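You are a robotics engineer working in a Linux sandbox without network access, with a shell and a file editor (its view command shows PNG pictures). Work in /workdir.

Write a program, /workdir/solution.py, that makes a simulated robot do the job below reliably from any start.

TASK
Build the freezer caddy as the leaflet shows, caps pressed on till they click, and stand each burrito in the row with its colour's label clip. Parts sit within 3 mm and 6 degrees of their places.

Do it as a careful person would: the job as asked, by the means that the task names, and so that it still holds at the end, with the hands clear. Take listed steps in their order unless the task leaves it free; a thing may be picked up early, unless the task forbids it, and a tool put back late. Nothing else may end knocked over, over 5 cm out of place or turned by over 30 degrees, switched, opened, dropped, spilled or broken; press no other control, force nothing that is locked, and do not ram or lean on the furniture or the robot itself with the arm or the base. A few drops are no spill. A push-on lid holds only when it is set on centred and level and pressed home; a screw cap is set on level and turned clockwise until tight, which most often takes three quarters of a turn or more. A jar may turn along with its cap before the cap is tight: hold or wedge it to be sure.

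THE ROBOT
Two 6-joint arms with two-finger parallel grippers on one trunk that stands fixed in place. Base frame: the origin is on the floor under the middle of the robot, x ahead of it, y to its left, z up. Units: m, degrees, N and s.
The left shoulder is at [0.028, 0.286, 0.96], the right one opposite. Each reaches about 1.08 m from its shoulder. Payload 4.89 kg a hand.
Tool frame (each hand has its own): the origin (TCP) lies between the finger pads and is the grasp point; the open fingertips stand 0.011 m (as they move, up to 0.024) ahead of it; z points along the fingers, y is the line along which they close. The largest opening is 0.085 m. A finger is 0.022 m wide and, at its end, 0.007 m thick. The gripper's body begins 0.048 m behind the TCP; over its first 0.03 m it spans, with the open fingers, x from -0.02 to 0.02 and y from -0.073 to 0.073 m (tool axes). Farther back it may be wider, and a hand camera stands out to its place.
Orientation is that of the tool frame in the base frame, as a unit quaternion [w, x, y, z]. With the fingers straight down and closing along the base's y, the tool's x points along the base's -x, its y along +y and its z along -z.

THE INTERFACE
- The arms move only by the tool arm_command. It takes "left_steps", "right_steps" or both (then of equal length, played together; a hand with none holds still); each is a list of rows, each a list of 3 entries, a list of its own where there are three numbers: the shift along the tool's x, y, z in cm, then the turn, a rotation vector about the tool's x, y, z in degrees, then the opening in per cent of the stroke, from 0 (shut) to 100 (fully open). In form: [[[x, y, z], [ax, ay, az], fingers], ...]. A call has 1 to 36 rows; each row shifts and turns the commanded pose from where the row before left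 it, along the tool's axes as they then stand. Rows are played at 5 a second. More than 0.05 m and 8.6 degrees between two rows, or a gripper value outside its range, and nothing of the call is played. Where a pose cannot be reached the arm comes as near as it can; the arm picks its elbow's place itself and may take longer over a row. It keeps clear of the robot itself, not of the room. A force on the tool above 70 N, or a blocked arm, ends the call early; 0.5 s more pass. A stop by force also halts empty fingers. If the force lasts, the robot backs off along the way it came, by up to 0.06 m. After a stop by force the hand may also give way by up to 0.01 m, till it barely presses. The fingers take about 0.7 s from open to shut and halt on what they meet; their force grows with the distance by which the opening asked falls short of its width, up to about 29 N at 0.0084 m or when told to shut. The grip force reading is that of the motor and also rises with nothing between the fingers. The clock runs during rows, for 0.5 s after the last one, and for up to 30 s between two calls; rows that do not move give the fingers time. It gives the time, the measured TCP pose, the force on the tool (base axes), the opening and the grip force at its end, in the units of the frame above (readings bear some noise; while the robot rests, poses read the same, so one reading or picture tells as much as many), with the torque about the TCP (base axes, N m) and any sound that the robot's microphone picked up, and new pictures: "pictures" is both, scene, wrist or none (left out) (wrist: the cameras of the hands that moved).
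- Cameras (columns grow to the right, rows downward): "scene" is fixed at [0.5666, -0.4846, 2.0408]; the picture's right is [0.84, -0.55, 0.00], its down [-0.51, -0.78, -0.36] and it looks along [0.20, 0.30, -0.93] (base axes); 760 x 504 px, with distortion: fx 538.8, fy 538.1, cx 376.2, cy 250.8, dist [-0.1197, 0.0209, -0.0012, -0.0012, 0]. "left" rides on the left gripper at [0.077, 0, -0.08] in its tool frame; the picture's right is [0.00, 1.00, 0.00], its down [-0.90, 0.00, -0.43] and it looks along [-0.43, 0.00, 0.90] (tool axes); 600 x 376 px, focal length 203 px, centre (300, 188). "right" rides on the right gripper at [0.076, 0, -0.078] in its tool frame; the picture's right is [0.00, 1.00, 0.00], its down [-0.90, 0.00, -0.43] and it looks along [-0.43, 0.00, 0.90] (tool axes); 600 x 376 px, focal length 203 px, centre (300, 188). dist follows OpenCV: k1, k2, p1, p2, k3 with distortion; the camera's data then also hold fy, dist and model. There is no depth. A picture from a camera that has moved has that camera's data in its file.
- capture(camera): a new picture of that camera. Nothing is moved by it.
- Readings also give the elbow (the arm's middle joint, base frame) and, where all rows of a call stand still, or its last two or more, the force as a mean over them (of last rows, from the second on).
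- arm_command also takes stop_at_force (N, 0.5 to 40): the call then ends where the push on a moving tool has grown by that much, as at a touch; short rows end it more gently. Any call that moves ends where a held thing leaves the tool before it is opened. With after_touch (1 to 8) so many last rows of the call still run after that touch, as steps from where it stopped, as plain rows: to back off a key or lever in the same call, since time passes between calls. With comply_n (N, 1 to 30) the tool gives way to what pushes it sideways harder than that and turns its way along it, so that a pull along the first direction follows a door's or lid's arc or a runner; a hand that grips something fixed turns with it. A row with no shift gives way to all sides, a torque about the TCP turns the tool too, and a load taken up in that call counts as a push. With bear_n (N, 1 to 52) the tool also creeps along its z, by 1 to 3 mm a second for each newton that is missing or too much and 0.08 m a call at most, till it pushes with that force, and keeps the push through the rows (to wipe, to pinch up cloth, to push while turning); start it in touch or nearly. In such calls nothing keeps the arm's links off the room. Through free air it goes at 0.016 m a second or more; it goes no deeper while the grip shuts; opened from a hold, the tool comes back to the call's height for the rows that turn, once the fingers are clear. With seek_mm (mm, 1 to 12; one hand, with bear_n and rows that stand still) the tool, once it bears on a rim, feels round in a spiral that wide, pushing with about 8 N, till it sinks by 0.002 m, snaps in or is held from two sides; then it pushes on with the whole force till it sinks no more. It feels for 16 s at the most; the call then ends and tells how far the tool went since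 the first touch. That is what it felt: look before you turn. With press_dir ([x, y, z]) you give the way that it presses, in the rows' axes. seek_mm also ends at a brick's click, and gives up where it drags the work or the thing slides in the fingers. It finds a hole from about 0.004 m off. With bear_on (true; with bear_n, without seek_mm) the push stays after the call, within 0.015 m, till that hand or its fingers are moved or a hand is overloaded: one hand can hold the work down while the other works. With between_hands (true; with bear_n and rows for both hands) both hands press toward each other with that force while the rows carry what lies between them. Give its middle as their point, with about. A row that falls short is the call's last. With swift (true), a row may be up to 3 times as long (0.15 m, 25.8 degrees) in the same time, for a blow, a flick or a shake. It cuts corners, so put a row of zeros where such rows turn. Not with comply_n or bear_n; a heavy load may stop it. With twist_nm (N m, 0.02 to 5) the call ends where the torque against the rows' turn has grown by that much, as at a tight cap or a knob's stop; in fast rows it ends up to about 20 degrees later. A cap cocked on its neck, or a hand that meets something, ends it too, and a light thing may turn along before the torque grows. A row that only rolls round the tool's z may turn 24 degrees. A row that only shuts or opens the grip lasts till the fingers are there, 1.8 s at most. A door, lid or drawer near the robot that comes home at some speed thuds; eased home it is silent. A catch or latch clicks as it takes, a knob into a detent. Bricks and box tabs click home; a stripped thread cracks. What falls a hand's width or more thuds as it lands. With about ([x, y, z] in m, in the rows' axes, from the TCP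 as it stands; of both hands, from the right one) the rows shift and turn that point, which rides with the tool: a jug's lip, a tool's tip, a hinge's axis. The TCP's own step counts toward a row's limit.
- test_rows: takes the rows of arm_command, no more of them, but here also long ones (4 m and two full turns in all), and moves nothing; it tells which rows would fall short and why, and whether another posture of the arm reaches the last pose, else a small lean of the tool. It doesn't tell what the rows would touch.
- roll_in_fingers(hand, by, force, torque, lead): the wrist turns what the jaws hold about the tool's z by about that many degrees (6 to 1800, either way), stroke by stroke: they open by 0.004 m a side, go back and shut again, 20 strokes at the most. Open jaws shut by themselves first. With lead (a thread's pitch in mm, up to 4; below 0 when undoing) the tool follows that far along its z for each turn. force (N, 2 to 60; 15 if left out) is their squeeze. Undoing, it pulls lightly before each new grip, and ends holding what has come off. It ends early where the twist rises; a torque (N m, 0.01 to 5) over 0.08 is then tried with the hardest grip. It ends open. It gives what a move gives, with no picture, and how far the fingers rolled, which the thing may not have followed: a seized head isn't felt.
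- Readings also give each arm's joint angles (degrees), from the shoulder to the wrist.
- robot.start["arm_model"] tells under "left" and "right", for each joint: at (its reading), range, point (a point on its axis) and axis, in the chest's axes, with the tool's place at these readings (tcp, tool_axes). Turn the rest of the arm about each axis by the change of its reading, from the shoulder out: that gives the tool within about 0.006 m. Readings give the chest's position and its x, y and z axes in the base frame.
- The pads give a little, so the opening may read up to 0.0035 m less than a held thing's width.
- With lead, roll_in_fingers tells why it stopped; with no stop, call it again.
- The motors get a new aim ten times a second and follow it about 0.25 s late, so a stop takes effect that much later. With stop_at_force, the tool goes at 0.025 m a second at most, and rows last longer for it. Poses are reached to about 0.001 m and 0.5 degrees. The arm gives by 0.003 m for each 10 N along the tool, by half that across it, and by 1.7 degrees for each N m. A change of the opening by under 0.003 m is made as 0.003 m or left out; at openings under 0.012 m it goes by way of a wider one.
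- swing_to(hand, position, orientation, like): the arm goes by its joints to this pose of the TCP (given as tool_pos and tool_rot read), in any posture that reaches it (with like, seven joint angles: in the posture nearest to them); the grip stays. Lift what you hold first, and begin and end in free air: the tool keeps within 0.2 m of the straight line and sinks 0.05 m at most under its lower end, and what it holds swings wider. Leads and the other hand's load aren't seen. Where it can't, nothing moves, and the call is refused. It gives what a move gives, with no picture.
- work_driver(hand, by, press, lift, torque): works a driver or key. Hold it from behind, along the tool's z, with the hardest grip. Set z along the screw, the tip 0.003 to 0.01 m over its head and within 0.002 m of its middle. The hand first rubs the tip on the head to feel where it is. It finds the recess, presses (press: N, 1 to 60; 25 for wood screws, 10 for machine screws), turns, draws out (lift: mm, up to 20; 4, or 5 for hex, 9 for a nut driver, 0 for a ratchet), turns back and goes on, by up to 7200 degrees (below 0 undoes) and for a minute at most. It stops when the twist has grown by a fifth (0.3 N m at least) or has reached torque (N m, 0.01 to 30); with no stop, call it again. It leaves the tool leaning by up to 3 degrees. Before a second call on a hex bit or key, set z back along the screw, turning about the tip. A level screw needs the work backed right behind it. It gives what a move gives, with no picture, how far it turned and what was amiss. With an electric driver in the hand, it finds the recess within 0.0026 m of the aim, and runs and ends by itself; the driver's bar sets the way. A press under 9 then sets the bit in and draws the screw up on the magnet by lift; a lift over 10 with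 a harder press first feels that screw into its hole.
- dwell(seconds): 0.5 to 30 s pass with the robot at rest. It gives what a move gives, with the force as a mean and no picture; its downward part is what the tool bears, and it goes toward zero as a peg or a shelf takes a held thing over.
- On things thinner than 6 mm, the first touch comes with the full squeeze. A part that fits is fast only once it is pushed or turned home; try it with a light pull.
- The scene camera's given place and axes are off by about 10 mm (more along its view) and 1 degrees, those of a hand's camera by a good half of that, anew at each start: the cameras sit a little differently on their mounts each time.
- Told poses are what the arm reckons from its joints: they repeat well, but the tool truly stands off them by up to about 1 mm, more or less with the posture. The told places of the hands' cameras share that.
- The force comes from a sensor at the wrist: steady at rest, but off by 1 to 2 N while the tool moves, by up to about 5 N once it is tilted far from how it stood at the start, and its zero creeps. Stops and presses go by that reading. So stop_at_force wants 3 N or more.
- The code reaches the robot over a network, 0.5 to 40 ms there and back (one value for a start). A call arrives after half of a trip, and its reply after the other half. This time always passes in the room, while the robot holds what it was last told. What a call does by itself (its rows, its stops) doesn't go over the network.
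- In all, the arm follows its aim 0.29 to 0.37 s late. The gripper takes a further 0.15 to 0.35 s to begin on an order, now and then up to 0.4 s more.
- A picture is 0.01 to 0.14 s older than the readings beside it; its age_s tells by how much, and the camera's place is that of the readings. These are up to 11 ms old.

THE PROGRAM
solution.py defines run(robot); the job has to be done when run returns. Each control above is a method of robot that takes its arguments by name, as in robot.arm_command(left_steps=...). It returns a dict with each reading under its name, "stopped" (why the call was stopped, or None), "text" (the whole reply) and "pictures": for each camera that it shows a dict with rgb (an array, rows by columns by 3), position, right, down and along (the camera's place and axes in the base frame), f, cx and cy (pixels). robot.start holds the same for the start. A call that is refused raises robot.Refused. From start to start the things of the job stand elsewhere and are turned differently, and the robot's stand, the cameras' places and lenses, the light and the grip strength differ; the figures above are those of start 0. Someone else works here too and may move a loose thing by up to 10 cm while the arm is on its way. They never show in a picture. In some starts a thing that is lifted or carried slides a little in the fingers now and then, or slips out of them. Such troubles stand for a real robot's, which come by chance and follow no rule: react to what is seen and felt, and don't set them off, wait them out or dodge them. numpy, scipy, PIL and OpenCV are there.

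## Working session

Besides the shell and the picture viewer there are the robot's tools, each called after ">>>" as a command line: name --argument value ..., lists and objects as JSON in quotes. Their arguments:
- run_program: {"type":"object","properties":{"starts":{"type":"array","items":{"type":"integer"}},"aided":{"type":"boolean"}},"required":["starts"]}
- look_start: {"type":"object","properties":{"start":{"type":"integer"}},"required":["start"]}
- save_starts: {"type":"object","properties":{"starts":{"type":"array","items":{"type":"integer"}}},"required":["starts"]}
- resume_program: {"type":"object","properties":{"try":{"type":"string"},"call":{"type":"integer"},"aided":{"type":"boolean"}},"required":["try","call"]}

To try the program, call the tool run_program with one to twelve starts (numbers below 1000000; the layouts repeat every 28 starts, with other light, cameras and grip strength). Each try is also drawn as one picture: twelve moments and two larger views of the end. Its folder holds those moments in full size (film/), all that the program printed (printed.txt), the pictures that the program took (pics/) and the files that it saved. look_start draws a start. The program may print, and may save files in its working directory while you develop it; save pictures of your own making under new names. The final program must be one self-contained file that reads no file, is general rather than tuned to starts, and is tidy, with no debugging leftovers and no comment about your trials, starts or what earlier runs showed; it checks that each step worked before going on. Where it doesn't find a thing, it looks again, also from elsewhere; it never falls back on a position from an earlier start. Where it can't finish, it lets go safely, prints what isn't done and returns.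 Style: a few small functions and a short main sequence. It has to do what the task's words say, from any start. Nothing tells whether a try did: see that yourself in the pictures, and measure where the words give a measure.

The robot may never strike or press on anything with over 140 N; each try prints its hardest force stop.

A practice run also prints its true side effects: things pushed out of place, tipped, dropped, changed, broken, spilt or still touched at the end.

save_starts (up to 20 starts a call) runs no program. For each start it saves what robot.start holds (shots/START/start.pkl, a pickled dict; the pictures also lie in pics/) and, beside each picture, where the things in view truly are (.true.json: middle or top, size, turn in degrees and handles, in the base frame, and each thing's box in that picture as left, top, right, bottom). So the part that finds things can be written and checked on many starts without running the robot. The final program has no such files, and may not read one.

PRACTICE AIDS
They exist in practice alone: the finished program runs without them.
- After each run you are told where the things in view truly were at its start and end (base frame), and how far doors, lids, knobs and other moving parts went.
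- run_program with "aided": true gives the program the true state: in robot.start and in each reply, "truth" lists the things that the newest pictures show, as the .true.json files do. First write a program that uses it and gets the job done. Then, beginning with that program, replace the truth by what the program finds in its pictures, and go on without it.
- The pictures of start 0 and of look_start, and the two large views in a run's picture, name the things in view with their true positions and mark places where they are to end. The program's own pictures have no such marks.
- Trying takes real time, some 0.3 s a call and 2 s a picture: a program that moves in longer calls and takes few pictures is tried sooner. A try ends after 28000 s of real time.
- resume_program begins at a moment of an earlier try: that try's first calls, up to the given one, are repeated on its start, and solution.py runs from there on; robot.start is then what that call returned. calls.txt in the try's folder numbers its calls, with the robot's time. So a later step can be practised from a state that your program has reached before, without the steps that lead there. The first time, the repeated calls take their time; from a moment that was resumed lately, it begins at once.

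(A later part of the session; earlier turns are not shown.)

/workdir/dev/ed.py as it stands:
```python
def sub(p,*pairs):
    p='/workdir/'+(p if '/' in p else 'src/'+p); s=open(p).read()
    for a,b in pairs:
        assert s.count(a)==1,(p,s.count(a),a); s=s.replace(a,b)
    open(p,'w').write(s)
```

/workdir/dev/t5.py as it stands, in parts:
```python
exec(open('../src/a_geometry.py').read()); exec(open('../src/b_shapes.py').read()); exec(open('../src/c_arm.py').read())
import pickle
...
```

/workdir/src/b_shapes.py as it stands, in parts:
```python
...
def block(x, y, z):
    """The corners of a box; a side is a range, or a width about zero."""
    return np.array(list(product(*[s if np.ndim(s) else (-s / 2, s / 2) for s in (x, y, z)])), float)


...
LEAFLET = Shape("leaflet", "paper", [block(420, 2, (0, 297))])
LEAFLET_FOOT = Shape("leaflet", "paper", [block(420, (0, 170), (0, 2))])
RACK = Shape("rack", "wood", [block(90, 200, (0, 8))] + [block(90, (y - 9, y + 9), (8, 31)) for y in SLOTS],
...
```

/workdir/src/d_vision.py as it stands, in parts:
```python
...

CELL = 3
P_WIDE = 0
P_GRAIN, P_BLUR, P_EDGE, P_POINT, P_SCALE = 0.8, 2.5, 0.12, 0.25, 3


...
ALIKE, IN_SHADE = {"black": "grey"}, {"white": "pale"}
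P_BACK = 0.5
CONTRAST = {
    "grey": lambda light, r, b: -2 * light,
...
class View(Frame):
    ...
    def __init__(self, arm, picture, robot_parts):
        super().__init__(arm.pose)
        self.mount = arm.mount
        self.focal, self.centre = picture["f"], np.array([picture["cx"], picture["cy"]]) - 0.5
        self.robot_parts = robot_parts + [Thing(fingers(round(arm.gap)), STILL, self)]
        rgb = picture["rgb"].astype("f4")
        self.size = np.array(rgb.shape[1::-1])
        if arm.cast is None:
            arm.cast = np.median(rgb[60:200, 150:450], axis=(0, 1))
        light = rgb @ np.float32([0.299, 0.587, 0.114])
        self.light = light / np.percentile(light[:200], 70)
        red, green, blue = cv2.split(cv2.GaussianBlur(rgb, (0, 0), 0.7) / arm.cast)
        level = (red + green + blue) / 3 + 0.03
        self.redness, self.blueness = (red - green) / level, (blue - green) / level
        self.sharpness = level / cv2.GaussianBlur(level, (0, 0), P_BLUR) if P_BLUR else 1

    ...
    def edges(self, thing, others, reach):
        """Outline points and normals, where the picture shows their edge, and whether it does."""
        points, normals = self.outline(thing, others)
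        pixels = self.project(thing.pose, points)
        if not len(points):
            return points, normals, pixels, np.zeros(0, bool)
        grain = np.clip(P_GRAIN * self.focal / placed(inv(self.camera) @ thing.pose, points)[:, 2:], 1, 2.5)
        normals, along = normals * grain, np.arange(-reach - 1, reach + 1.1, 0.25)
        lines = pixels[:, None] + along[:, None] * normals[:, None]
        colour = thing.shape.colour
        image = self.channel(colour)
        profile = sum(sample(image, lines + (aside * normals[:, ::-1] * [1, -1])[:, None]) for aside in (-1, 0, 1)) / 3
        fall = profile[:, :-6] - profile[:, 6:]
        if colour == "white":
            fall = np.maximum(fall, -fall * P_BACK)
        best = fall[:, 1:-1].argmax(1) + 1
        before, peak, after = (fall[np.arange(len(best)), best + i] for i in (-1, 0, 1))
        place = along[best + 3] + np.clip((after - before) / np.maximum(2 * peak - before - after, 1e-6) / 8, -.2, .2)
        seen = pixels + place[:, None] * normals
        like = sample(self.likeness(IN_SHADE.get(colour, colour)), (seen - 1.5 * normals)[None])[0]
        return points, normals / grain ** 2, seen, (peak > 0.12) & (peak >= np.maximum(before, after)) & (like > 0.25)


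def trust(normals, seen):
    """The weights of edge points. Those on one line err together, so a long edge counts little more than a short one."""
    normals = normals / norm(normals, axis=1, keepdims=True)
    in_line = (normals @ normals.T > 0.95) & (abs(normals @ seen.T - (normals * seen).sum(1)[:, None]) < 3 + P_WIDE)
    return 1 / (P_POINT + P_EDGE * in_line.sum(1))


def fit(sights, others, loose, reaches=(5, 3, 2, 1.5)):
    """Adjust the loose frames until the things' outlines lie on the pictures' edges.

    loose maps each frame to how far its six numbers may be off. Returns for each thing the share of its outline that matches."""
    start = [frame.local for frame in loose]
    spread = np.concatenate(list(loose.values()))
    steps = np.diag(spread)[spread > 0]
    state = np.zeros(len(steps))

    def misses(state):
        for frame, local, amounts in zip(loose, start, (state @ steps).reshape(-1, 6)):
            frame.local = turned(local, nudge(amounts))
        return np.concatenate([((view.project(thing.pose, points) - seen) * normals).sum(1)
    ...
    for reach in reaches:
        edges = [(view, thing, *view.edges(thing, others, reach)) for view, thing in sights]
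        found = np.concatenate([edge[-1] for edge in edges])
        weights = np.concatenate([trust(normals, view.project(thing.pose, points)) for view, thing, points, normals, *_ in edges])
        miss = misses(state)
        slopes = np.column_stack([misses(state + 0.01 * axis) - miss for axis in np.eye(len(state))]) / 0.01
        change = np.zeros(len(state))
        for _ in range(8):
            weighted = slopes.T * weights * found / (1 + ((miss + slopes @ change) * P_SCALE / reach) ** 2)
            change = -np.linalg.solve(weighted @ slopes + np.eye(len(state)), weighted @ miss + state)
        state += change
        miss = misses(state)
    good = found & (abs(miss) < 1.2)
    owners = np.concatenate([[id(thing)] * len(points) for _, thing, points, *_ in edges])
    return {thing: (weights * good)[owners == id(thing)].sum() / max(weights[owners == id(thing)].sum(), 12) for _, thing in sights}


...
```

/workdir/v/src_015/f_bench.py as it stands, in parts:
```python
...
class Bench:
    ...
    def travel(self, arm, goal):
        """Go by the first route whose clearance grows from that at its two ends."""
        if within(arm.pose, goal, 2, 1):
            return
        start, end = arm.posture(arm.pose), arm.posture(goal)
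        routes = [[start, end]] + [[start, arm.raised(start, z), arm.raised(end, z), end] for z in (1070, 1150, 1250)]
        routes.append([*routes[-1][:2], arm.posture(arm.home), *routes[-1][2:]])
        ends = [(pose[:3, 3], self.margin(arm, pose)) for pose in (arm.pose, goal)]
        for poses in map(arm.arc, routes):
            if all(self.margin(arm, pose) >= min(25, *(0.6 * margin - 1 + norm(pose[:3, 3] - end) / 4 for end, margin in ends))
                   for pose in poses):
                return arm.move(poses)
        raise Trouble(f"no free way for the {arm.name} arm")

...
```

```bash
cd /workdir && cat src/h_*.py; cat build.py dev/tail.py dev/log.sh dev/st.py
```

```text
# ---------------------------------------------------------------- handling

def follow_part(bench, hold, part):
    """Look at the part with the hand that is about to grasp it; returns the hold for where it is now."""
    before = part.pose
    match = refit([bench.look(hold.arm)], part, bench.things, (8, 5, 3, 2))
    print("   before grasp", round(match, 2), offset(before, part.pose).round(1))  #DBG
    if match < MATCH * 0.6:
        bench.things.remove(part)
        raise Trouble(f"the {part.shape.name} is not where it was")
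    motion = part.pose @ inv(before)
    return hold._replace(tool=motion @ hold.tool, away=motion @ hold.away, above=motion @ hold.above)


def take(bench, hold, part):
    """Grasp a part and lift it clear."""
    arm, grasp = hold.arm, hold.grasp
    bench.travel(bench.other(arm), bench.other(arm).home)
    arm.grip(min(arm.opening, grasp.opening))
    bench.travel(arm, hold.away)
    arm.grip(grasp.opening)
    hold = follow_part(bench, hold, part)
    try:
        arm.move([hold.away, hold.tool], step=5, stop_at_force=8)
        if not within(hold.tool, follow_part(bench, hold, part).tool, 5, 8):
            raise Trouble(f"the {part.shape.name} has moved")
        arm.settle(hold.tool)
        arm.grip(0)
        print("   gripped", round(arm.gap, 1), offset(hold.tool, arm.pose).round(1), arm.force)  #DBG
        if arm.gap < grasp.width - 3.5:
            raise Trouble(f"the {part.shape.name} was not grasped")
    except Trouble:
        arm.grip(grasp.opening)
        arm.follow([hold.away], step=15)
        raise
    part.local, part.holder, arm.grasp = inv(grasp.pose), arm, grasp
    arm.move([hold.above], step=10)


def post_lookout(bench, hold):
    """Bring the free hand's camera to where it sees the held part over its place."""
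    arm, lookout = hold.arm, bench.other(hold.arm)
    sweep = [link for tool in (hold.tool, hold.away) for link in arm.body(arm.posture(tool), hold.grasp.opening)]
    target = (2 * hold.pose + bench.base.pose)[:3, 3] / 3 + [0, 0, 20]
    for distance, tilt, side in product((260, 320, 400), (55, 45), (45, 30, 60, 15)):
        pose = lookout.looking(target, bench.site @ pointing(90 - lookout.side * side, tilt), distance)
        if pose is not None and bench.margin(lookout, pose, sweep) > 25:
            print("   lookout", distance, tilt, side)  #DBG
            return bench.travel(lookout, pose)


def inspect(bench, arm, part, play):
    """Refit the caddy and a part from both hands' pictures; returns how well the part matches."""
    own, side = bench.look(arm), bench.look(bench.other(arm))
    built = [thing for thing in bench.held_by(bench.base) if thing is not part and thing.shape.rounding < 10]
    loose = {bench.base: [3, 3, 1, 0, 0, 2], part: play, side: [1.2, 1.2, 1.2, 0.2, 0.2, 0.2]}
    before = [frame.local for frame in loose]  #DBG
    match = fit(product((own, side), [bench.base, *built, part]), bench.things, loose, (8, 5, 3, 2, 1.5))
    print("   inspect @%d" % own.n, round(match[bench.base], 2), round(match[part], 2), *[offset(b, f.local).round(1) for b, f in zip(before, loose)][:2], truth_error(bench, part))  #DBG
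    return match[part]


def lower(arm, part, tool):
    """Push the held part straight down; tells whether it went home."""
    if part.shape is CAP:
        arm.follow([shift(z=-18) @ tool, tool], step=5, stop_at_force=20)
        return "snap" in arm.heard
    arm.follow([shift(z=-6) @ tool, tool], step=5, stop_at_force=6)
    return (arm.pose - tool)[2, 3] < 9


def feel_in(arm, part, tool):
    """Lower the held part, trying a little to each side while it meets a rim."""
    for x, y in (0, 0), (2, 0), (-2, 0), (0, 1.5), (0, -1.5), (2, 1.5), (-2, -1.5), (2, -1.5), (-2, 1.5):
        aside = tool @ part.local @ shift(x, y) @ inv(part.local)
        arm.settle(shift(z=(arm.pose - tool)[2, 3]) @ aside)
        home = lower(arm, part, aside)
        print("   lowered" if home else "   JAMMED", (x, y), bool(arm.stopped), arm.heard, offset(tool, arm.pose).round(1), arm.force, round(arm.gap, 1))  #DBG
        if arm.gap < arm.grasp.width - 3.5:
            raise Trouble(f"the {part.shape.name} slipped out")
        if home:
            return True
        arm.follow([shift(z=5) @ arm.pose])
    return False


def insert(bench, hold, part, goal):
    """Lower the held part into its place in the caddy and let go of it there."""
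    arm, seat = hold.arm, Frame(inv(bench.base.pose) @ hold.pose, bench.base)
    lift = (hold.above - hold.tool)[2, 3]
    bench.travel(arm, hold.above)
    post_lookout(bench, hold)
    for attempt in range(3):
        inspect(bench, arm, part, [5, 0.3, 5, 0.3, 0.2 if part.shape is CAP else 6, 0.3])
        tool = seat.pose @ inv(part.local)
        arm.settle(shift(z=lift) @ tool)
        if feel_in(arm, part, tool):
            break
        arm.move([shift(z=lift) @ tool], step=10)
    else:
        raise Trouble(f"the {part.shape.name} does not go home")
    arm.grip(hold.grasp.opening)
    expected = shift(z=(goal - seat.local)[2, 3]) @ seat.local
    part.local, part.holder = expected, bench.base
    arm.move([arm.pose @ inv(hold.tool) @ hold.away], step=10)
    inspect(bench, arm, part, [2, 2, 2, 2, 2, 2] if part.shape.rounding < 10 else [4, 4, 2, 5, 5, 0])
    if part.shape.rounding < 10:
        part.local = expected


def free_spots(bench, part):
    """Poses in which a part could rest on the counter, the handiest first."""
    shape, obstacles = part.shape, bench.without(part)[1:]
    places = [bench.site @ shift(x, y) for x in range(-440, 441, 40) for y in range(-120, 121, 40)]
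    space = lambda place: min(thing.shape.distance(placed(inv(thing.pose) @ place, np.array([[0, 0, 20]])))[0] for thing in obstacles)
    cost = lambda place: place[0, 3] + norm((place - part.pose)[:2, 3]) / 2 + 6 * max(shape.radius + 60 - space(place), 0)
    for place, rest, yaw in product(sorted(places, key=cost)[:6], shape.rests, range(0, 360 if len(shape.marks) else 180, 30)):
        if clearance([Thing(shape, place @ turn(z=yaw) @ rest)], obstacles) > 15:
            yield place @ turn(z=yaw) @ rest


def put_down(bench, leave, part):
    arm = leave.arm
    bench.travel(arm, leave.above)
    arm.follow([shift(z=-4) @ leave.tool, leave.tool], step=5, stop_at_force=5)
    arm.grip(arm.grasp.opening)
    part.local, part.holder = leave.pose, None
    arm.move([leave.away], step=10)
    match = refit([bench.look(arm)], part, bench.things, (14, 10, 6, 4, 2))
    print("   set down", round(match, 2), offset(leave.pose, part.pose).round(1), truth_error(bench, part))  #DBG
    if match < MATCH:
        raise Trouble(f"the {part.shape.name} did not stay where it was put")


def bring_nearer(bench, part, goal):
    """Move a part to a free spot from which it can be taken to its place."""
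    shape, obstacles = part.shape, bench.without(part)
    for spot in free_spots(bench, part):
        plan = (direct(shape, spot, goal, bench.arms, obstacles, shape.drops)
                and direct(shape, part.pose, spot, bench.arms, obstacles, skews=shape.skews))
        if plan:
            print("MOVE", shape.name, describe(bench, part), "to", describe(bench, Thing(shape, spot)), *map(describe_hold, plan))  #DBG
            take(bench, plan[0], part)
            return put_down(bench, plan[1], part)
    raise Trouble(f"the {shape.name} is out of reach")


def recover(bench, side):
    for arm in bench.arms:
        for part in bench.held_by(arm):
            arm.play([[[0, 0, 0], [0, 0, 0], 0]] * 5)
            if arm.gap > arm.grasp.width - 3.5:
                raise Trouble("still holding")
            bench.things.remove(part)
            arm.grip(20)
    survey(bench, side=side)


def install(bench, shape, goal):
    for attempt in range(5):
        try:
            parts = bench.loose(shape)
            if not parts:
                raise Trouble(f"no {shape.name} in sight")
            for skews in ((0,), shape.skews[:5] if shape.rounding < 10 else (0,)):
                plans = {part: direct(shape, part.pose, bench.base.pose @ goal, bench.arms, bench.without(part), shape.drops, skews)
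                         for part in parts}
                part = min(filter(plans.get, parts), key=lambda part: sum(hold.cost for hold in plans[part]), default=None)
                if part:
                    print(shape.name, describe(bench, part), *map(describe_hold, plans[part]))  #DBG
                    take(bench, plans[part][0], part)
                    return insert(bench, plans[part][1], part, goal)
            bring_nearer(bench, parts[0], bench.base.pose @ goal)
        except Trouble as trouble:
            print("TROUBLE", trouble, "@%d" % _R.n)  #DBG
            recover(bench, (0, 40, -30)[attempt % 3])
    raise Trouble(f"no {shape.name}")


def run(robot):
    bench = Bench(robot)
    try:
        survey(bench, find_base(bench))
        for shape, goal in STEPS:
            install(bench, shape, goal)
        for arm in bench.arms:
            bench.travel(arm, arm.home)
    except Trouble as trouble:
        print("Not done:", trouble)
import glob,sys
s=''.join(open(f).read() for f in sorted(glob.glob('/workdir/src/*.py')))
if 'final' in sys.argv: s=''.join(l for l in s.splitlines(True) if '#DBG' not in l)
else: s+=open('/workdir/dev/tail.py').read()
open('/workdir/solution.py','w').write(s); compile(s,'s','exec'); print(len(s.splitlines()),'lines')


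# ---- development helpers
import pickle as _pickle, time as _time, traceback as _tb, io as _io
np.set_printoptions(suppress=True, linewidth=200, precision=2)
class _Rec:
    def __init__(s, robot): s.r, s.n, s.start, s.Refused, s.truth, s.t = robot, 0, robot.start, robot.Refused, {}, 0; s.note(robot.start)
    def note(s, r):
        s.t = r.get('time_s', s.t)
        for p in (r.get('pictures') or {}).values(): p['n'] = s.n
        if r.get('truth') is not None: s.truth = r['truth']
        if r.get('heard') and r['heard'] != 'snap': print('   HEARD', r['heard'], 'call', s.n)
        if r.get('stopped') and 'as much as was asked' not in r['stopped']: print('   STOPPED', r['stopped'], 'call', s.n)
        odd = [l for l in r.get('text', '').split('\n') if l and 'joints allow' not in l and not l.startswith(('left_', 'right_', 'chest', 'time', 'heard', 'stopped', 'picture'))]
        if odd and 'time_s' in r and s.n: print('   TEXT', odd, s.n)
        return r
    def arm_command(s, **k): s.n += 1; return s.note(s.r.arm_command(**k))
    def capture(s, **k): s.n += 1; return s.note(s.r.capture(**k))
    def dwell(s, **k): s.n += 1; return s.note(s.r.dwell(**k))
def describe(bench, t):
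    P = inv(bench.site) @ t.pose
    up = int(np.argmax(abs(P[2, :3]))); ax = 0 if up == 2 or 'burr' not in t.shape.name else 2
    return '@%d t%d (%.0f %.0f %.0f up%s%s yaw %.0f) %s' % (_R.n, _R.t, *P[:3, 3], '+-'[int(P[2, up] < 0)], 'xyz'[up], np.degrees(np.arctan2(P[1, ax], P[0, ax])), truth_error(bench, t))
def describe_hold(h):
    p = h.arm.posture(h.tool)
    return '[%s c%.0f t%.0f r%.0f e%.0f s%.0f o%.0f g(%.0f %.0f)]' % (h.arm.name[0].upper(), h.cost, np.degrees(np.arccos(min(1, -h.tool[2, 2]))), np.degrees(np.arcsin(h.tool[2, 1])), p[2], p[5], h.grasp.opening, h.grasp.pose[0, 3], h.grasp.pose[2, 3])
def truth_error(bench, t):
    c = [o for o in _R.truth if o['name'].split()[-1] == t.shape.name.split()[-1]]
    if not c: return ''
    o = min(c, key=lambda o: norm(np.multiply(o['centre'], 1000) - t.pose[:3, 3]))
    return 'TRUE%s tilt %s' % (((np.multiply(o['centre'], 1000) - t.pose[:3, 3]) @ bench.site[:3, :3]).round(1), o.get('tilt'))
class _P(_pickle.Pickler):
    def persistent_id(s, o):
        if isinstance(o, type) and o.__name__ in ('Thing', 'Frame', 'View', 'Arm', 'Bench', 'Grasp', 'Hold'): return ('global', o.__name__)
        if isinstance(o, Shape):
            n = [k for k, v in globals().items() if v is o]
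            return ('global', n[0]) if n else ('fingers', [g for g in range(-2, 90) if fingers(g) is o][0])
        if isinstance(o, _Rec): return ('none',)
        if isinstance(o, np.ndarray) and o.size > 20000: return ('none',)
_vi = View.__init__
def _vinit(self, arm, picture, *a):
    _vi(self, arm, picture, *a); self.n, self.arm = picture['n'], arm
    if _B[0] is not None:
        with open('state.pkl', 'ab') as f: _B[0].truth = _R.truth; _P(f).dump((self.n, self, _B[0]))
View.__init__ = _vinit
_B = [None]; _bi = Bench.__init__
def _binit(self, robot): _bi(self, robot); _B[0] = self
Bench.__init__ = _binit
_run = run
def run(robot):
    global _R
    _R = _Rec(robot); t0 = _time.process_time()
    try: _run(_R)
    except Exception: print(_tb.format_exc())
    for i in range(2): print('.' * 1 + ' ' * 1500 + '.')
    print('END calls', _R.n, 'time', _R.t, 'cpu', round(_time.process_time() - t0))
#!/bin/bash
grep -v "^\.\|TEXT\|lookout\|  found" $(ls -d /workdir/runs/*$1 | tail -1)/printed.txt | sed -e 's/  */ /g' -e 's/\[ /[/g' -e 's/ \]/]/g' -e 's/-0\. /0 /g' -e 's/-0\.]/0]/g' -e 's/\. / /g' -e 's/\.]/]/g'
from off import *
ORDER={}
class U(pickle.Unpickler):
    def persistent_load(s,p): return None if p[0]=='none' else fingers(p[1]) if p[0]=='fingers' else globals()[p[1]]
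def rundir(r): return sorted(glob.glob('/workdir/runs/*%s'%r))[-1]
def revive(v,d):
    if v.light is not None: return v
    f=[f for f in sorted(glob.glob(d+'/pics/*.png'),key=lambda f:int(f.split('/')[-1].split('_')[0])) if '/000_' not in f][ORDER[d].index(v.n)]; assert v.arm.name in f; v.raw=cv2.imread(f)[...,::-1].copy()
    keep=dict(local=v.local,robot_parts=v.robot_parts)
    View.__init__(v,v.arm,dict(rgb=v.raw,f=v.focal,cx=v.centre[0]+.5,cy=v.centre[1]+.5),[]); v.__dict__.update(keep); return v
def states(r):
    d=rundir(r); f=open(d+'/state.pkl','rb'); out={}
    while True:
        try: n,v,b=U(f).load(); out[n]=(v,b)
        except EOFError: ORDER[d]=list(out); return d,out
def get(S,*ns):
    """views ns in the bench of the last one"""
    d,o=S; b=o[ns[-1]][1]; vs=[]
    for n in ns:
        v=revive(o[n][0],d); v.mount=[a for a in b.arms if a.name==v.arm.name][0].mount; vs.append(v)
    return (b,*vs)
```

```bash
cd /workdir && ls runs | tail -30; cat dev/off.py dev/ev.py dev/ed.py; cat dev/t41.py dev/t45.py; dev/log.sh 015_start8 | cut -c1-150 | head -80
```

```text
011_start15
011_start18
011_start22
011_start23
011_start26
011_start3
011_start9
012_start0
012_start12
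012_start4
012_start5
013_start5
014_start0
014_start11
014_start14
014_start22
014_start23
014_start5
015_start1
015_start15
015_start17
015_start2
015_start22
015_start23
015_start3
015_start4
015_start6
015_start7
015_start8
015_start9
import glob,pickle,sys,os,time
for f in sorted(glob.glob('/workdir/src/*.py')): exec(compile(open(f).read(),f,'exec'))
sys.path.insert(0,'/workdir/dev'); sys.path.insert(0,'/workdir')
from mont import mont
np.set_printoptions(suppress=True,linewidth=200,precision=2)
def truth(s):
    import json
    out={}
    for c in ('scene','left','right'):
        for t in json.load(open(f'/workdir/shots/{s}/pics/000_{c}.true.json'))['things']: out[(t['name'],tuple(t['centre']))]=t
    return list(out.values())
class FakeRobot:
    def __init__(s,k): s.start=pickle.load(open(f'/workdir/shots/{k}/start.pkl','rb'))
LOGS={int(f.split('start')[1].split('/')[0]):f for f in sorted(glob.glob('/workdir/runs/01[01]*/log.pkl'))}
def load(k):
    L=pickle.load(open(LOGS[k],'rb')); arms={n:Arm(FakeRobot(k),n) for n in ('left','right')}; V=[]
    for l in L:
        a=arms[l['arm']]; a.pose=l['pose']; a.gap=l['gap']; v=View(a,l['pic'],[]); v.tag=l['tag']; v.arm=a; v.raw=l['pic']['rgb']; V.append(v)
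    return arms,V
def true_things(k):
    out=[]; T=truth(k); b=[t for t in T if t['name']=='caddy base'][0]; nclip=0
    for t in T:
        P=shift(*np.array(t['centre'])*1000)@turn(z=t['yaw']); n=t['name']
        if n=='caddy base': out.append(Thing(BASE,P@shift(z=-41)))
        elif n=='frozen burrito': out.append(Thing(RED_BURRITO if t['centre'][1]>b['centre'][1] else GREEN_BURRITO,P@turn(x=90)))
        elif n=='label clip': out.append(Thing(RED_CLIP,P@turn(x=t['tilt'])))
        else: out.append(Thing({s.name:s for s in (SIDE_PANEL,END_PANEL,SHORT_DIVIDER,LONG_DIVIDER)}[n],P))
    return out
def draw(v,things,others=None,K=2,reach=1.5,crop=None):
    im=cv2.resize(v.raw[...,::-1],None,fx=K,fy=K,interpolation=cv2.INTER_CUBIC)
    for t in things:
        p,n,seen,ok=v.edges(t,things if others is None else others,reach); uv=v.project(t.pose,p); e=((uv-seen)*n).sum(1)
        for q,e_,o in zip(uv,e,ok): cv2.circle(im,tuple(np.round(q*K+K/2-.5).astype(int)),1,(255,0,255) if not o else (0,255,0) if abs(e_)<0.5 else (0,0,255) if e_>0 else (255,0,0),-1)
    return im[::-1,::-1].copy()
def wire(v,things,K=3,gamma=.7):
    im=cv2.resize(v.raw[...,::-1],None,fx=K,fy=K,interpolation=cv2.INTER_CUBIC); im=np.clip((im/255.)**gamma*255,0,255).astype('u1')
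    for f in things:
        for p in f.shape.pieces:
            uv=(v.project(f.pose,p)*K+K/2-.5).round().astype('i4')
            if len(p)!=8: cv2.polylines(im,[cv2.convexHull(uv)],True,(0,255,0),1); continue
            for a in range(8):
                for b in (1,2,4):
                    if not a&b: cv2.line(im,tuple(map(int,uv[a])),tuple(map(int,uv[a|b])),(0,255,0),1)
    return im
def around(im,v,pose,K,w,h):
    c=(v.project(pose,np.zeros(3))*K).astype(int); im=np.pad(im,((h,h),(w,w),(0,0))); x,y=np.clip(c[0],0,600*K)+w-w//2,np.clip(c[1],0,376*K)+h-h//2
    return im[y:y+h,x:x+w][::-1,::-1].copy()
def calib(arms,V,base):
    for a in arms.values():
        vs=[v for v in V if v.arm is a and v.tag in('cal','first')]; L={base:[10,10,2,0,0,4],a.mount:[6,6,10,1,1,1]}
        fit(product(vs,[base]),[],L,(14,14,12,8,5,3)); q=fit([(v,t) for v in vs for t in (base,v.robot_parts[-1])],[],L,(5,3,2,1.5,1.5))
    return q
from st import *
import copy
def true_of(b,t):
    c=[o for o in b.truth if o['name'].split()[-1]==t.shape.name.split()[-1]]
    P=t.pose[:3,3]+([0,0,40.5] if t.shape is BASE else 0)
    if not c: return None
    o=min(c,key=lambda o:norm(np.multiply(o['centre'],1000)-P))
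    if norm(np.multiply(o['centre'],1000)-P)>30: return None
    return o
def centre(o): return np.multiply(o['centre'],1000)-([0,0,41] if 'base' in o['name'] else 0)
def inspections(r):
    """first look at each held part"""
    S=states(r); ns=list(S[1]); last=None
    for a,c in zip(ns,ns[1:]):
        v,b=S[1][c]
        held=[t for t in b.things if isinstance(t.holder,Arm)]
        if c==a+1 and held and S[1][a][0].arm.name==held[0].holder.name!=v.arm.name:
            key=len(b.held_by(b.base))
            if key==last: continue
            last=key; b,v1,v2=get(S,a,c); b.truth=list(b.truth)+list(S[1][a][1].truth)
            yield a,b,v1,v2,held[0]
def befores(r):
    """looks before a grasp"""
    S=states(r); ns=list(S[1])
    for a in ns:
        v,b=S[1][a]
        if any(isinstance(t.holder,Arm) for t in b.things) or a<41: continue
        L=[t for t in b.held_by(None) if isinstance(t.shape,Part)]
        if not L: continue
        t=min(L,key=lambda t:norm((t.pose-v.pose@shift(z=40))[:3,3]))
        if norm((t.pose-v.pose@shift(z=40))[:3,3])<90 and v.arm.opening<80:
            b,v=get(S,a); yield a,b,v,t
def sub(p,*pairs):
    p='/workdir/'+(p if '/' in p else 'src/'+p); s=open(p).read()
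    for a,b in pairs:
        assert s.count(a)==1,(p,s.count(a),a); s=s.replace(a,b)
    open(p,'w').write(s)
from t39 import *
TIGHT,LOOSE=[2,.3,.7,.2,.4,.2],[5,.3,5,.3,6,.3]
def both(pert):
    E={}
    for r,a,b,v1,v2,t,L in D:
        res=[]
        for play,reaches in ((TIGHT,(5,3,2,1.5)),(LOOSE,(12,8,5,3,2,1.5))):
            t.local,b.base.local,v2.local=L; g=t.holder.grasp.pose@shift(z=12)
            W=shift(z=pert[0])@turned(t.pose@g,turn(*t.holder.pose[:3,1]*pert[1]))@inv(g); t.local=inv(t.holder.pose)@W
            th=[b.base,*b.held_by(b.base),t]
            m=fit(product((v1,v2),th),b.things,{b.base:[1.5,1.5,.7,0,0,.7],t:play,v2:[1.2,1.2,1.2,.2,.2,.2]},reaches)
            res.append(np.r_[rel(b,t),offset(L[0],t.local)[3:]@t.holder.grasp.pose[:3,1],m[t]])
        E.setdefault(t.shape.colour if t.shape.colour in('blue','white') else 'clip',[]).append(res)
    for k,e in E.items():
        e=np.array(e); gain=e[:,1,4]-e[:,0,4]
        print(pert,k,'gain',np.percentile(gain,[0,15,50,85,100]).round(2),'tight',abs(e[:,0,:4]).max(0).round(1),'m%.2f'%e[:,0,4].min(),'loose rms',np.sqrt((e[:,1,:4]**2).mean(0)).round(1),'max',abs(e[:,1,:4]).max(0).round(1),flush=True)
if __name__=='__main__':
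    for p in ((0,0),(6,0),(0,4),(10,-7)): both(p)
from t13 import *
import off; off.describe=describe; off.print=lambda *a,**k:None
for k in [int(a) for a in sys.argv[1:]] or LOGS:
    t0=time.time(); b,vs,qs=world(k); TT=true_things(k); dt=time.time()-t0
    M={}
    for t in b.things[4:]: M.setdefault(t.shape.name.split()[-1],[]).append(refit(vs,t,b.things,(2,)))
    F={}
    for s in (SIDE_PANEL,END_PANEL,SHORT_DIVIDER,RED_BURRITO,GREEN_BURRITO,RED_CLIP,GREEN_CLIP,CAP):
        F[s.name[0]+s.name.split()[-1][0]]=max(refit(vs,Thing(s,p),b.things) for p in candidates(b,vs,s))
    print(k,round(dt),np.round(qs,2),len(b.things),'min',{a[:3]:int(100*min(m)) for a,m in M.items()},'false',{a:int(100*m) for a,m in F.items() if m>.15},' '.join(t.shape.name+err(t,TT) for t in b.things[4:] if err(t,TT)),flush=True)
    pickle.dump([(t.shape.name,t.pose) for t in b.things],open('world%d.pkl'%k,'wb'))
cal right 0.73 [-3.8 -1.1 6 -0.2 0.4 -0.2] [1.7 2.4 -0.6 0 0 0.4]
cal left 0.66 [4.3 2.9 -0.5 0.1 -0.3 0.5] [2 2.3 -1.5 0 0 0.1]
side panel @41 t121 (-223 -18 38 up+z yaw 0) TRUE[-0.6 -0.6 0] tilt 0 [L c4 t0 r0 e88 s-72 o21 g(-0 26)] [L c3 t0 r0 e40 s-59 o21 g(-0 26)]
 before grasp 0.75 [0.1 -1.6 0 0 0 -0.1]
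 before grasp 0.82 [0 0.8 0 0 0 0.1]
 gripped 4.0 [-0.8 -0.3 0 0.1 0.1 -0.1] [-0.1 -0.4 -0.8]
 inspect @57 0.71 0.76 [-0.6 -0.3 -0.3 0 0 0.1] [-1.4 -0.5 -1.3 0.1 0 0] TRUE[1 0.8 1] tilt 0
 lowered (0, 0) True [0 -0.2 -0.9 -0.2 -0.3 -0.1] [0.2 -0.6 -0.2] 4.0
 inspect @66 0.75 0.96 [0.3 0.2 0 0 0 -0.1] [-0.1 0.2 1 4.1 -0.2 -0.1] TRUE[0.9 0.1 0.8] tilt 0
side panel @67 t209 (-223 31 38 up+z yaw -0) TRUE[0.3 -2.2 0] tilt 0 [L c4 t0 r0 e80 s-74 o21 g(-0 26)] [L c3 t0 r0 e65 s-54 o21 g(-0 26)]
 before grasp 0.89 [-0.3 -2.6 0 0 0 0.4]
 before grasp 0.7 [0.6 1.3 0 0 0 0.5]
 gripped 4.0 [-0.1 -0.3 -0.8 0 0.2 -0.1] [0 -0.4 -0.2]
 inspect @80 0.67 0.9 [0.2 0 1.1 0 0 0] [-0.1 0.1 -0.6 0.8 -0.3 -0.1] TRUE[0.3 -0.5 0.2] tilt 1
 lowered (0, 0) True [-1.1 0.2 -0.6 -0.1 -0.2 -0.2] [-0.1 0 -0.3] 4.0
 inspect @86 0.71 0.85 [0.3 0.2 -0.7 0 0 0.1] [0.8 -0.4 2.2 3.6 -1.3 0.2] TRUE[0.2 0 -0.8] tilt 0
end panel @87 t257 (-222 -118 38 up+z yaw -1) TRUE[-0.7 -3.7 0] tilt 0 [R c6 t0 r0 e31 s65 o21 g(-12 26)] [R c3 t0 r0 e37 s-3 o21 g(-12 26)]
 before grasp 0.9 [-0.9 -3.7 0 0 0 1.1]
 before grasp 0.85 [0 0.5 0 0 0 -0.1]
 gripped 4.0 [0.1 -0.1 -0.3 0.1 0.1 0] [1.2 0.2 0.2]
 inspect @100 0.72 0.83 [0.2 0 0.6 0 0 0.7] [-0.2 0.2 0.2 0.5 0.1 -0.3] TRUE[0.4 -0.5 0.4] tilt 0
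 lowered (0, 0) True [0.3 -0.2 -1.3 0.3 0 0.2] [0 0.9 0.8] 4.0
 inspect @110 0.73 0.57 [0.4 0.3 0.3 0 0 0.1] [0 -1.2 -4 0.8 -0.4 -0.6] TRUE[-1.4 -1 4.4] tilt 0
end panel @111 t317 (-224 -68 38 up+z yaw 0) TRUE[1 -3.5 0] tilt 0 [L c4 t0 r0 e96 s-71 o21 g(-0 26)] [L c1 t0 r0 e68 s29 o21 g(-0 26)]
 before grasp 0.84 [-0.3 -4.4 0 0 0 0.5]
 before grasp 0.68 [0 0.7 0 0 0 0.2]
 gripped 4.0 [-0.6 -0.3 0.5 0.2 0 0] [0.7 -0.2 -0.7]
 inspect @125 0.59 0.8 [0.6 0 -0.6 0 0 -0.6] [1.1 -0.2 0.1 0 -0.7 0.4] TRUE[-0.4 -0.4 0.3] tilt 0
 lowered (0, 0) True [0 -0.1 -0.7 0.2 -0.3 0] [-0.4 0.8 -0.1] 4.0
 inspect @135 0.65 0.93 [-0.1 0.4 0.5 0 0 -0.3] [-0.2 -2 0.6 0.2 0.1 -0.2] TRUE[-1.9 -0.7 0] tilt 0
short divider @136 t375 (227 -67 38 up+z yaw 0) TRUE[-0.1 -0.3 0] tilt 0 [L c6 t15 r0 e29 s-44 o21 g(-3 26)] [L c5 t15 r0 e73 s34 o21 g(-3 26)]
 before grasp 0.94 [0 -0.3 0 0 0 0]
 before grasp 0.73 [-0.3 0.3 0 0 0 0.1]
 gripped 4.0 [0.2 0 -0.6 0.2 0 0.1] [0.2 -0.5 0.3]
 inspect @146 0.55 0.71 [0.6 0.1 -0.3 0 0 0.1] [0.9 0.1 -0.5 0 -0.6 0.1] TRUE[0.2 -1.1 0.2] tilt 0
 lowered (0, 0) True [0.1 0.2 -1.4 0 0 -0.1] [0.3 -0.1 0.5] 4.0
 inspect @152 0.64 0.97 [-0.7 -0.4 0.4 0 0 0] [0.4 -0.7 0.7 0.1 -0.3 0.2] TRUE[0.1 -1.4 -0.2] tilt 0
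short divider @153 t419 (227 -17 38 up+z yaw 0) TRUE[0 -0.1 0] tilt 0 [R c8 t15 r0 e47 s-87 o21 g(-3 26)] [R c4 t15 r0 e53 s-7 o21 g(-3 26)]
 before grasp 0.94 [0.3 0 0 0 0 -0.1]
 before grasp 0.74 [-0.8 -0.3 0 0 0 0.1]
 gripped 4.0 [0.4 0.5 0.2 0.1 0.3 0] [-0.2 0.7 0.4]
 inspect @166 0.52 0.66 [0.2 -0.4 0.1 0 0 0.5] [0.3 -0.2 2.1 0.1 -2 0.1] TRUE[-0.5 0 -1.8] tilt 1
 lowered (0, 0) True [-1.1 0.1 -3 0.2 0 0.1] [0.3 -0.3 1.5] 4.0
 inspect @172 0.5 0.97 [0 0.2 -0.2 0 0 0] [0 -0.1 0.2 -0.2 -0.4 -0.1] TRUE[0.4 -0.2 0.4] tilt 0
long divider @173 t471 (227 33 38 up+z yaw 0) TRUE[-0.1 -0.5 0] tilt 0 [R c14 t25 r0 e27 s-75 o21 g(-2 25)] [R c16 t25 r0 e37 s-91 o21 g(-2 25)]
 before grasp 1.0 [-0.2 0.1 0 0 0 -0.1]
 before grasp 0.86 [0 0 0 0 0 0]
 gripped 4.0 [-0.7 -0.3 0.1 0 -0.1 0.1] [0.9 -1 -0.1]
 inspect @186 0.37 0.8 [0.5 -0.2 2.2 0 0 -0.2] [1.6 0 1.8 0.1 0 0.1] TRUE[-2.6 0.1 -1] tilt 0
 lowered (0, 0) True [-0.6 0.2 0 0.1 -0.2 -0.2] [0.5 -1.4 0.7] 4.0
 inspect @197 0.56 0.97 [-1.5 0.1 -1.5 0 0 0.1] [-0.5 -0.1 0.2 -0.3 -0.1 0.1] TRUE[0.6 0.3 -0.3] tilt 0
cap @198 t556 (40 -128 8 up+z yaw 49) [L c7 t0 r0 e73 s0 o38 g(-0 19)] [L c6 t0 r0 e53 s-4 o38 g(-0 19)]
 before grasp 1.0 [-0.3 0.2 0 0 0 -0.5]
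 before grasp 0.95 [0.5 0.2 0 0 0 0.1]
 gripped 23.2 [-0.2 0 1 -0.3 -0.2 -0.2] [0.6 0.2 -0.4]
 inspect @213 0.43 0.94 [-0.6 -1.2 0.2 0 0 -0.2] [1.8 -0.1 -1.6 0 0 0] 
 lowered (0, 0) True snap [-1.4 -0.2 2.8 0.2 -0.5 0] [2.1 1 -0.2] 23.2
 inspect @220 0.46 0.91 [-0.6 -0.1 0.4 0 0 0.5] [-0.1 -1.1 0.5 -0.1 -0.9 -0.2] 
cap @221 t620 (4 -161 8 up+z yaw 49) [L c9 t10 r0 e93 s-0 o38 g(-4 21)] [L c2 t10 r0 e86 s1 o38 g(-4 21)]
 before grasp 1.0 [-1 0.1 0 0 0 -0.7]
 before grasp 1.0 [0.9 0.1 0 0 0 -1.5]
 gripped 23.6 [0.3 0.4 -0.5 0.5 -0.1 -0.1] [0.2 -0.4 0]
 inspect @234 0.58 0.63 [-0.2 -0.1 -0.1 0 0 0.1] [1.6 -0.2 -0.6 0 0 0] 
 lowered (0, 0) True snap [-0.3 -0.6 2.1 0.2 -0.6 0] [0.9 -1 -1.1] 23.6
 inspect @240 0.74 0.77 [0.5 -0.2 -0.9 0 0 -0.1] [0 -0.3 0.9 1 -0.5 -0.1] 
cap @241 t671 (-107 -170 8 up+z yaw -20) [L c9 t10 r0 e109 s-2 o38 g(-4 21)] [L c7 t10 r0 e32 s-9 o38 g(-4 21)]
 before grasp 1.0 [-0.4 -0.6 0 0 0 -1.1]
 before grasp 1.0 [0.4 1.3 0 0 0 -2.2]
 gripped 23.6 [0.3 0.5 -0.1 0.1 -0.1 0.2] [0.2 -0.3 -0.7]
 inspect @255 0.71 0.81 [-0.4 0.5 -0.4 0 0 -0.2] [2.6 0 -0.6 0 0 0] 
 lowered (0, 0) True snap [-0.8 -0.3 1 0 -0.7 -0.4] [0.7 -0.2 -0.5] 23.6
 inspect @263 0.69 0.94 [-0.4 -0.2 1 0 0 0.2] [-0.2 -0.1 0.2 -0.7 -0.3 -0.1] 
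cap @264 t725 (104 -149 8 up+z yaw 50) [R c9 t10 r0 e90 s3 o38 g(-4 21)] [R c2 t10 r0 e63 s-2 o38 g(-4 21)]
 before grasp 1.0 [-0.3 0.1 0 0 0 0.6]
 before grasp 1.0 [1.1 0.9 0 0 0 -0.9]
 gripped 23.6 [0.4 0.1 -0.6 0 -0.5 -0.1] [0.5 0.1 0.7]
 inspect @279 0.76 0.65 [0.5 -0.5 -0.4 0 0 0.1] [1 0 0.1 0 0 0] 
 lowered (0, 0) True snap [-0.1 -0.1 -0.4 -0.2 -0.5 0] [1 -0.1 1.3] 23.6
 inspect @288 0.82 0.85 [-0.4 0 0.4 0 0 0] [-0.7 -0.6 0.3 -0.1 -0.5 0] 
red clip @289 t784 (187 138 17 up+z yaw 22) TRUE[-0.2 -0.1 0] tilt 0 [R c31 t20 r0 e19 s27 o54 g(-0 27)] [R c25 t20 r0 e68 s-8 o54 g(-0 27)]
```

View /workdir/start0/pics/000_scene.png

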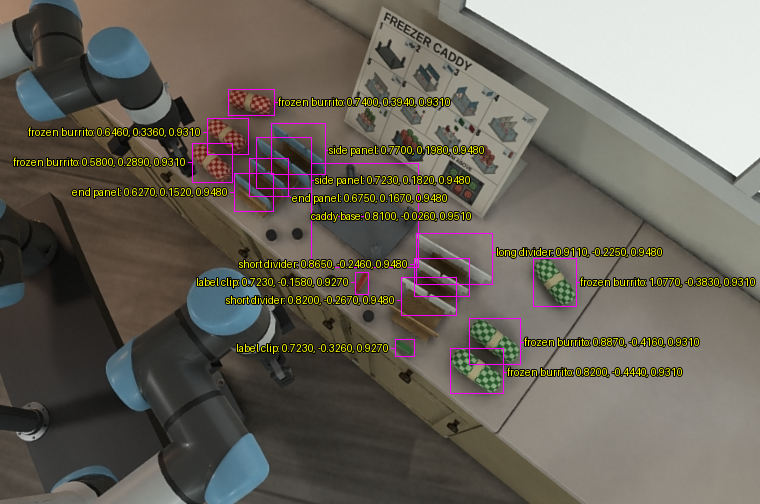

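```bash
cd /workdir && cp -r src v/src_016pre && cat > dev/e1.py <<'E'
from ed import sub
sub('d_vision.py',
('''CELL = 3
P_WIDE = 0
P_GRAIN, P_BLUR, P_EDGE, P_POINT, P_SCALE = 0.8, 2.5, 0.12, 0.25, 3
''','''CELL = 3  # the size of a cell in the search grid
'''),
('P_BACK = 0.5\n',''),
('level / cv2.GaussianBlur(level, (0, 0), P_BLUR) if P_BLUR else 1','level / cv2.GaussianBlur(level, (0, 0), 2.5)'),
('P_GRAIN *','0.8 *'),
('-fall * P_BACK','-fall / 2'),
(' + P_WIDE',''),
('1 / (P_POINT + P_EDGE * in_line.sum(1))','1 / (0.25 + 0.12 * in_line.sum(1))'),
('* P_SCALE /','* 3 /'),
('''    loose maps each frame to how far its six numbers may be off. Returns for each thing the share of its outline that matches."""''',
'''    loose maps each frame to how far its six numbers may be off.
    Returns for each frame the share of the outline that matches, of it and of what it carries."""'''),
('''    good = found & (abs(miss) < 1.2)
    owners = np.concatenate([[id(thing)] * len(points) for _, thing, points, *_ in edges])
    return {thing: (weights * good)[owners == id(thing)].sum() / max(weights[owners == id(thing)].sum(), 12) for _, thing in sights}
''','''    good = weights * found * (abs(miss) < 1.2)
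    owners = np.array([thing if thing in loose else thing.holder for _, thing, points, *_ in edges for _ in points])
    return {frame: good[owners == frame].sum() / max(weights[owners == frame].sum(), 12) for frame in loose}
'''))
sub('b_shapes.py',('[block(420, (0, 170), (0, 2))]','[block(420, (0, 170), (0, 2)), block(420, (40, 170), (0, 60))]'))
sub('f_bench.py',
('''        """Go by the first route whose clearance grows from that at its two ends."""''','''        """Go by the shortest route whose clearance grows well from that at its two ends."""'''),
('''        for poses in map(arm.arc, routes):
            if all(self.margin(arm, pose) >= min(25, *(0.6 * margin - 1 + norm(pose[:3, 3] - end) / 4 for end, margin in ends))
                   for pose in poses):
''','''        for care, poses in product((0.6, 0.4, 0.2), map(arm.arc, routes)):
            wanted = lambda pose: min(min(margin, care * margin) - 1 + care * norm(pose[:3, 3] - end) / 2.4
                                      for end, margin in ends)
            if all(self.margin(arm, pose) >= min(wanted(pose), 40 * care) for pose in poses):
'''))
E
cd dev && python e1.py && cat t39.py && ls ../runs/015_start8 && ls ../runs/01[2-5]*/state.pkl
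```

```text
from ev import *
import off
R=['015_start%d'%k for k in (8,17,15,23,22,4)]
D=[(r[4:],a,b,v1,v2,t,(t.local,b.base.local,v2.local)) for r in R for a,b,v1,v2,t in inspections(r) if true_of(b,t) and true_of(b,b.base) and 'burr' not in t.shape.name]
def resharp(v,s):
    rgb=cv2.GaussianBlur(v.raw.astype('f4'),(0,0),.7)/v.arm.cast; level=rgb.mean(2)+.03
    v.sharpness=level/cv2.GaussianBlur(level,(0,0),s) if s else 1
for d in D: resharp(d[3],2.5); resharp(d[4],2.5)
def rel(b,t):
    e=(centre(true_of(b,t))-t.pose[:3,3])-(centre(true_of(b,b.base))-b.base.pose[:3,3])
    return e@t.pose[:3,:3]
def trial(name,play,basep=[3,3,1,0,0,2],side=[1.2,1.2,1.2,.2,.2,.2],built=True,reaches=(8,5,3,2,1.5),show=False,pert=STILL):
    E={}
    for r,a,b,v1,v2,t,L in D:
        t.local,b.base.local,v2.local=L; t.local=t.local@pert
        th=[b.base,*[x for x in b.held_by(b.base) if built],t]
        m=fit(product((v1,v2),th),b.things,{b.base:basep,t:play,v2:side},reaches) if reaches else {t:0,b.base:0}
        e=np.r_[rel(b,t),offset(L[0],t.local)[4],m[t],m[b.base]]
        E.setdefault(t.shape.colour if t.shape.colour in('blue','white') else 'clip',[]).append(e)
        if show and (abs(e[:4])>[1.6,1.4,2,1.2]).any(): print('   ',r,a,t.shape.name,e.round(1))
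    print(name,*['%s rms%s max%s m%.2f/%.2f |'%(k,np.sqrt((np.array(e)**2).mean(0))[:4].round(1),abs(np.array(e)).max(0)[:4].round(1),np.array(e)[:,4].mean(),np.array(e)[:,4].min()) for k,e in E.items()],flush=True)
if __name__=='__main__':
    print(len(D))
    trial('none',[0]*6,reaches=())
    for scale in (4,2.5):
        off.P_SCALE=scale
        trial('loose',[5,.3,5,.3,6,.3]); trial('tight',[2,.3,.7,.2,.4,.2]); trial('tight base',[2,.3,.7,.2,.4,.2],[1.5,1.5,.7,0,0,.7]); trial('no built',[2,.3,.7,.2,.4,.2],[1.5,1.5,.7,0,0,.7],built=False)
calls.txt
film
film.png
pics
printed.txt
solution.py
state.pkl
../runs/013_start5/state.pkl
../runs/014_start0/state.pkl
../runs/014_start11/state.pkl
../runs/014_start14/state.pkl
../runs/014_start22/state.pkl
../runs/014_start23/state.pkl
../runs/014_start5/state.pkl
../runs/015_start1/state.pkl
../runs/015_start15/state.pkl
../runs/015_start17/state.pkl
../runs/015_start2/state.pkl
../runs/015_start22/state.pkl
../runs/015_start23/state.pkl
../runs/015_start3/state.pkl
../runs/015_start4/state.pkl
../runs/015_start6/state.pkl
../runs/015_start7/state.pkl
../runs/015_start8/state.pkl
../runs/015_start9/state.pkl
```

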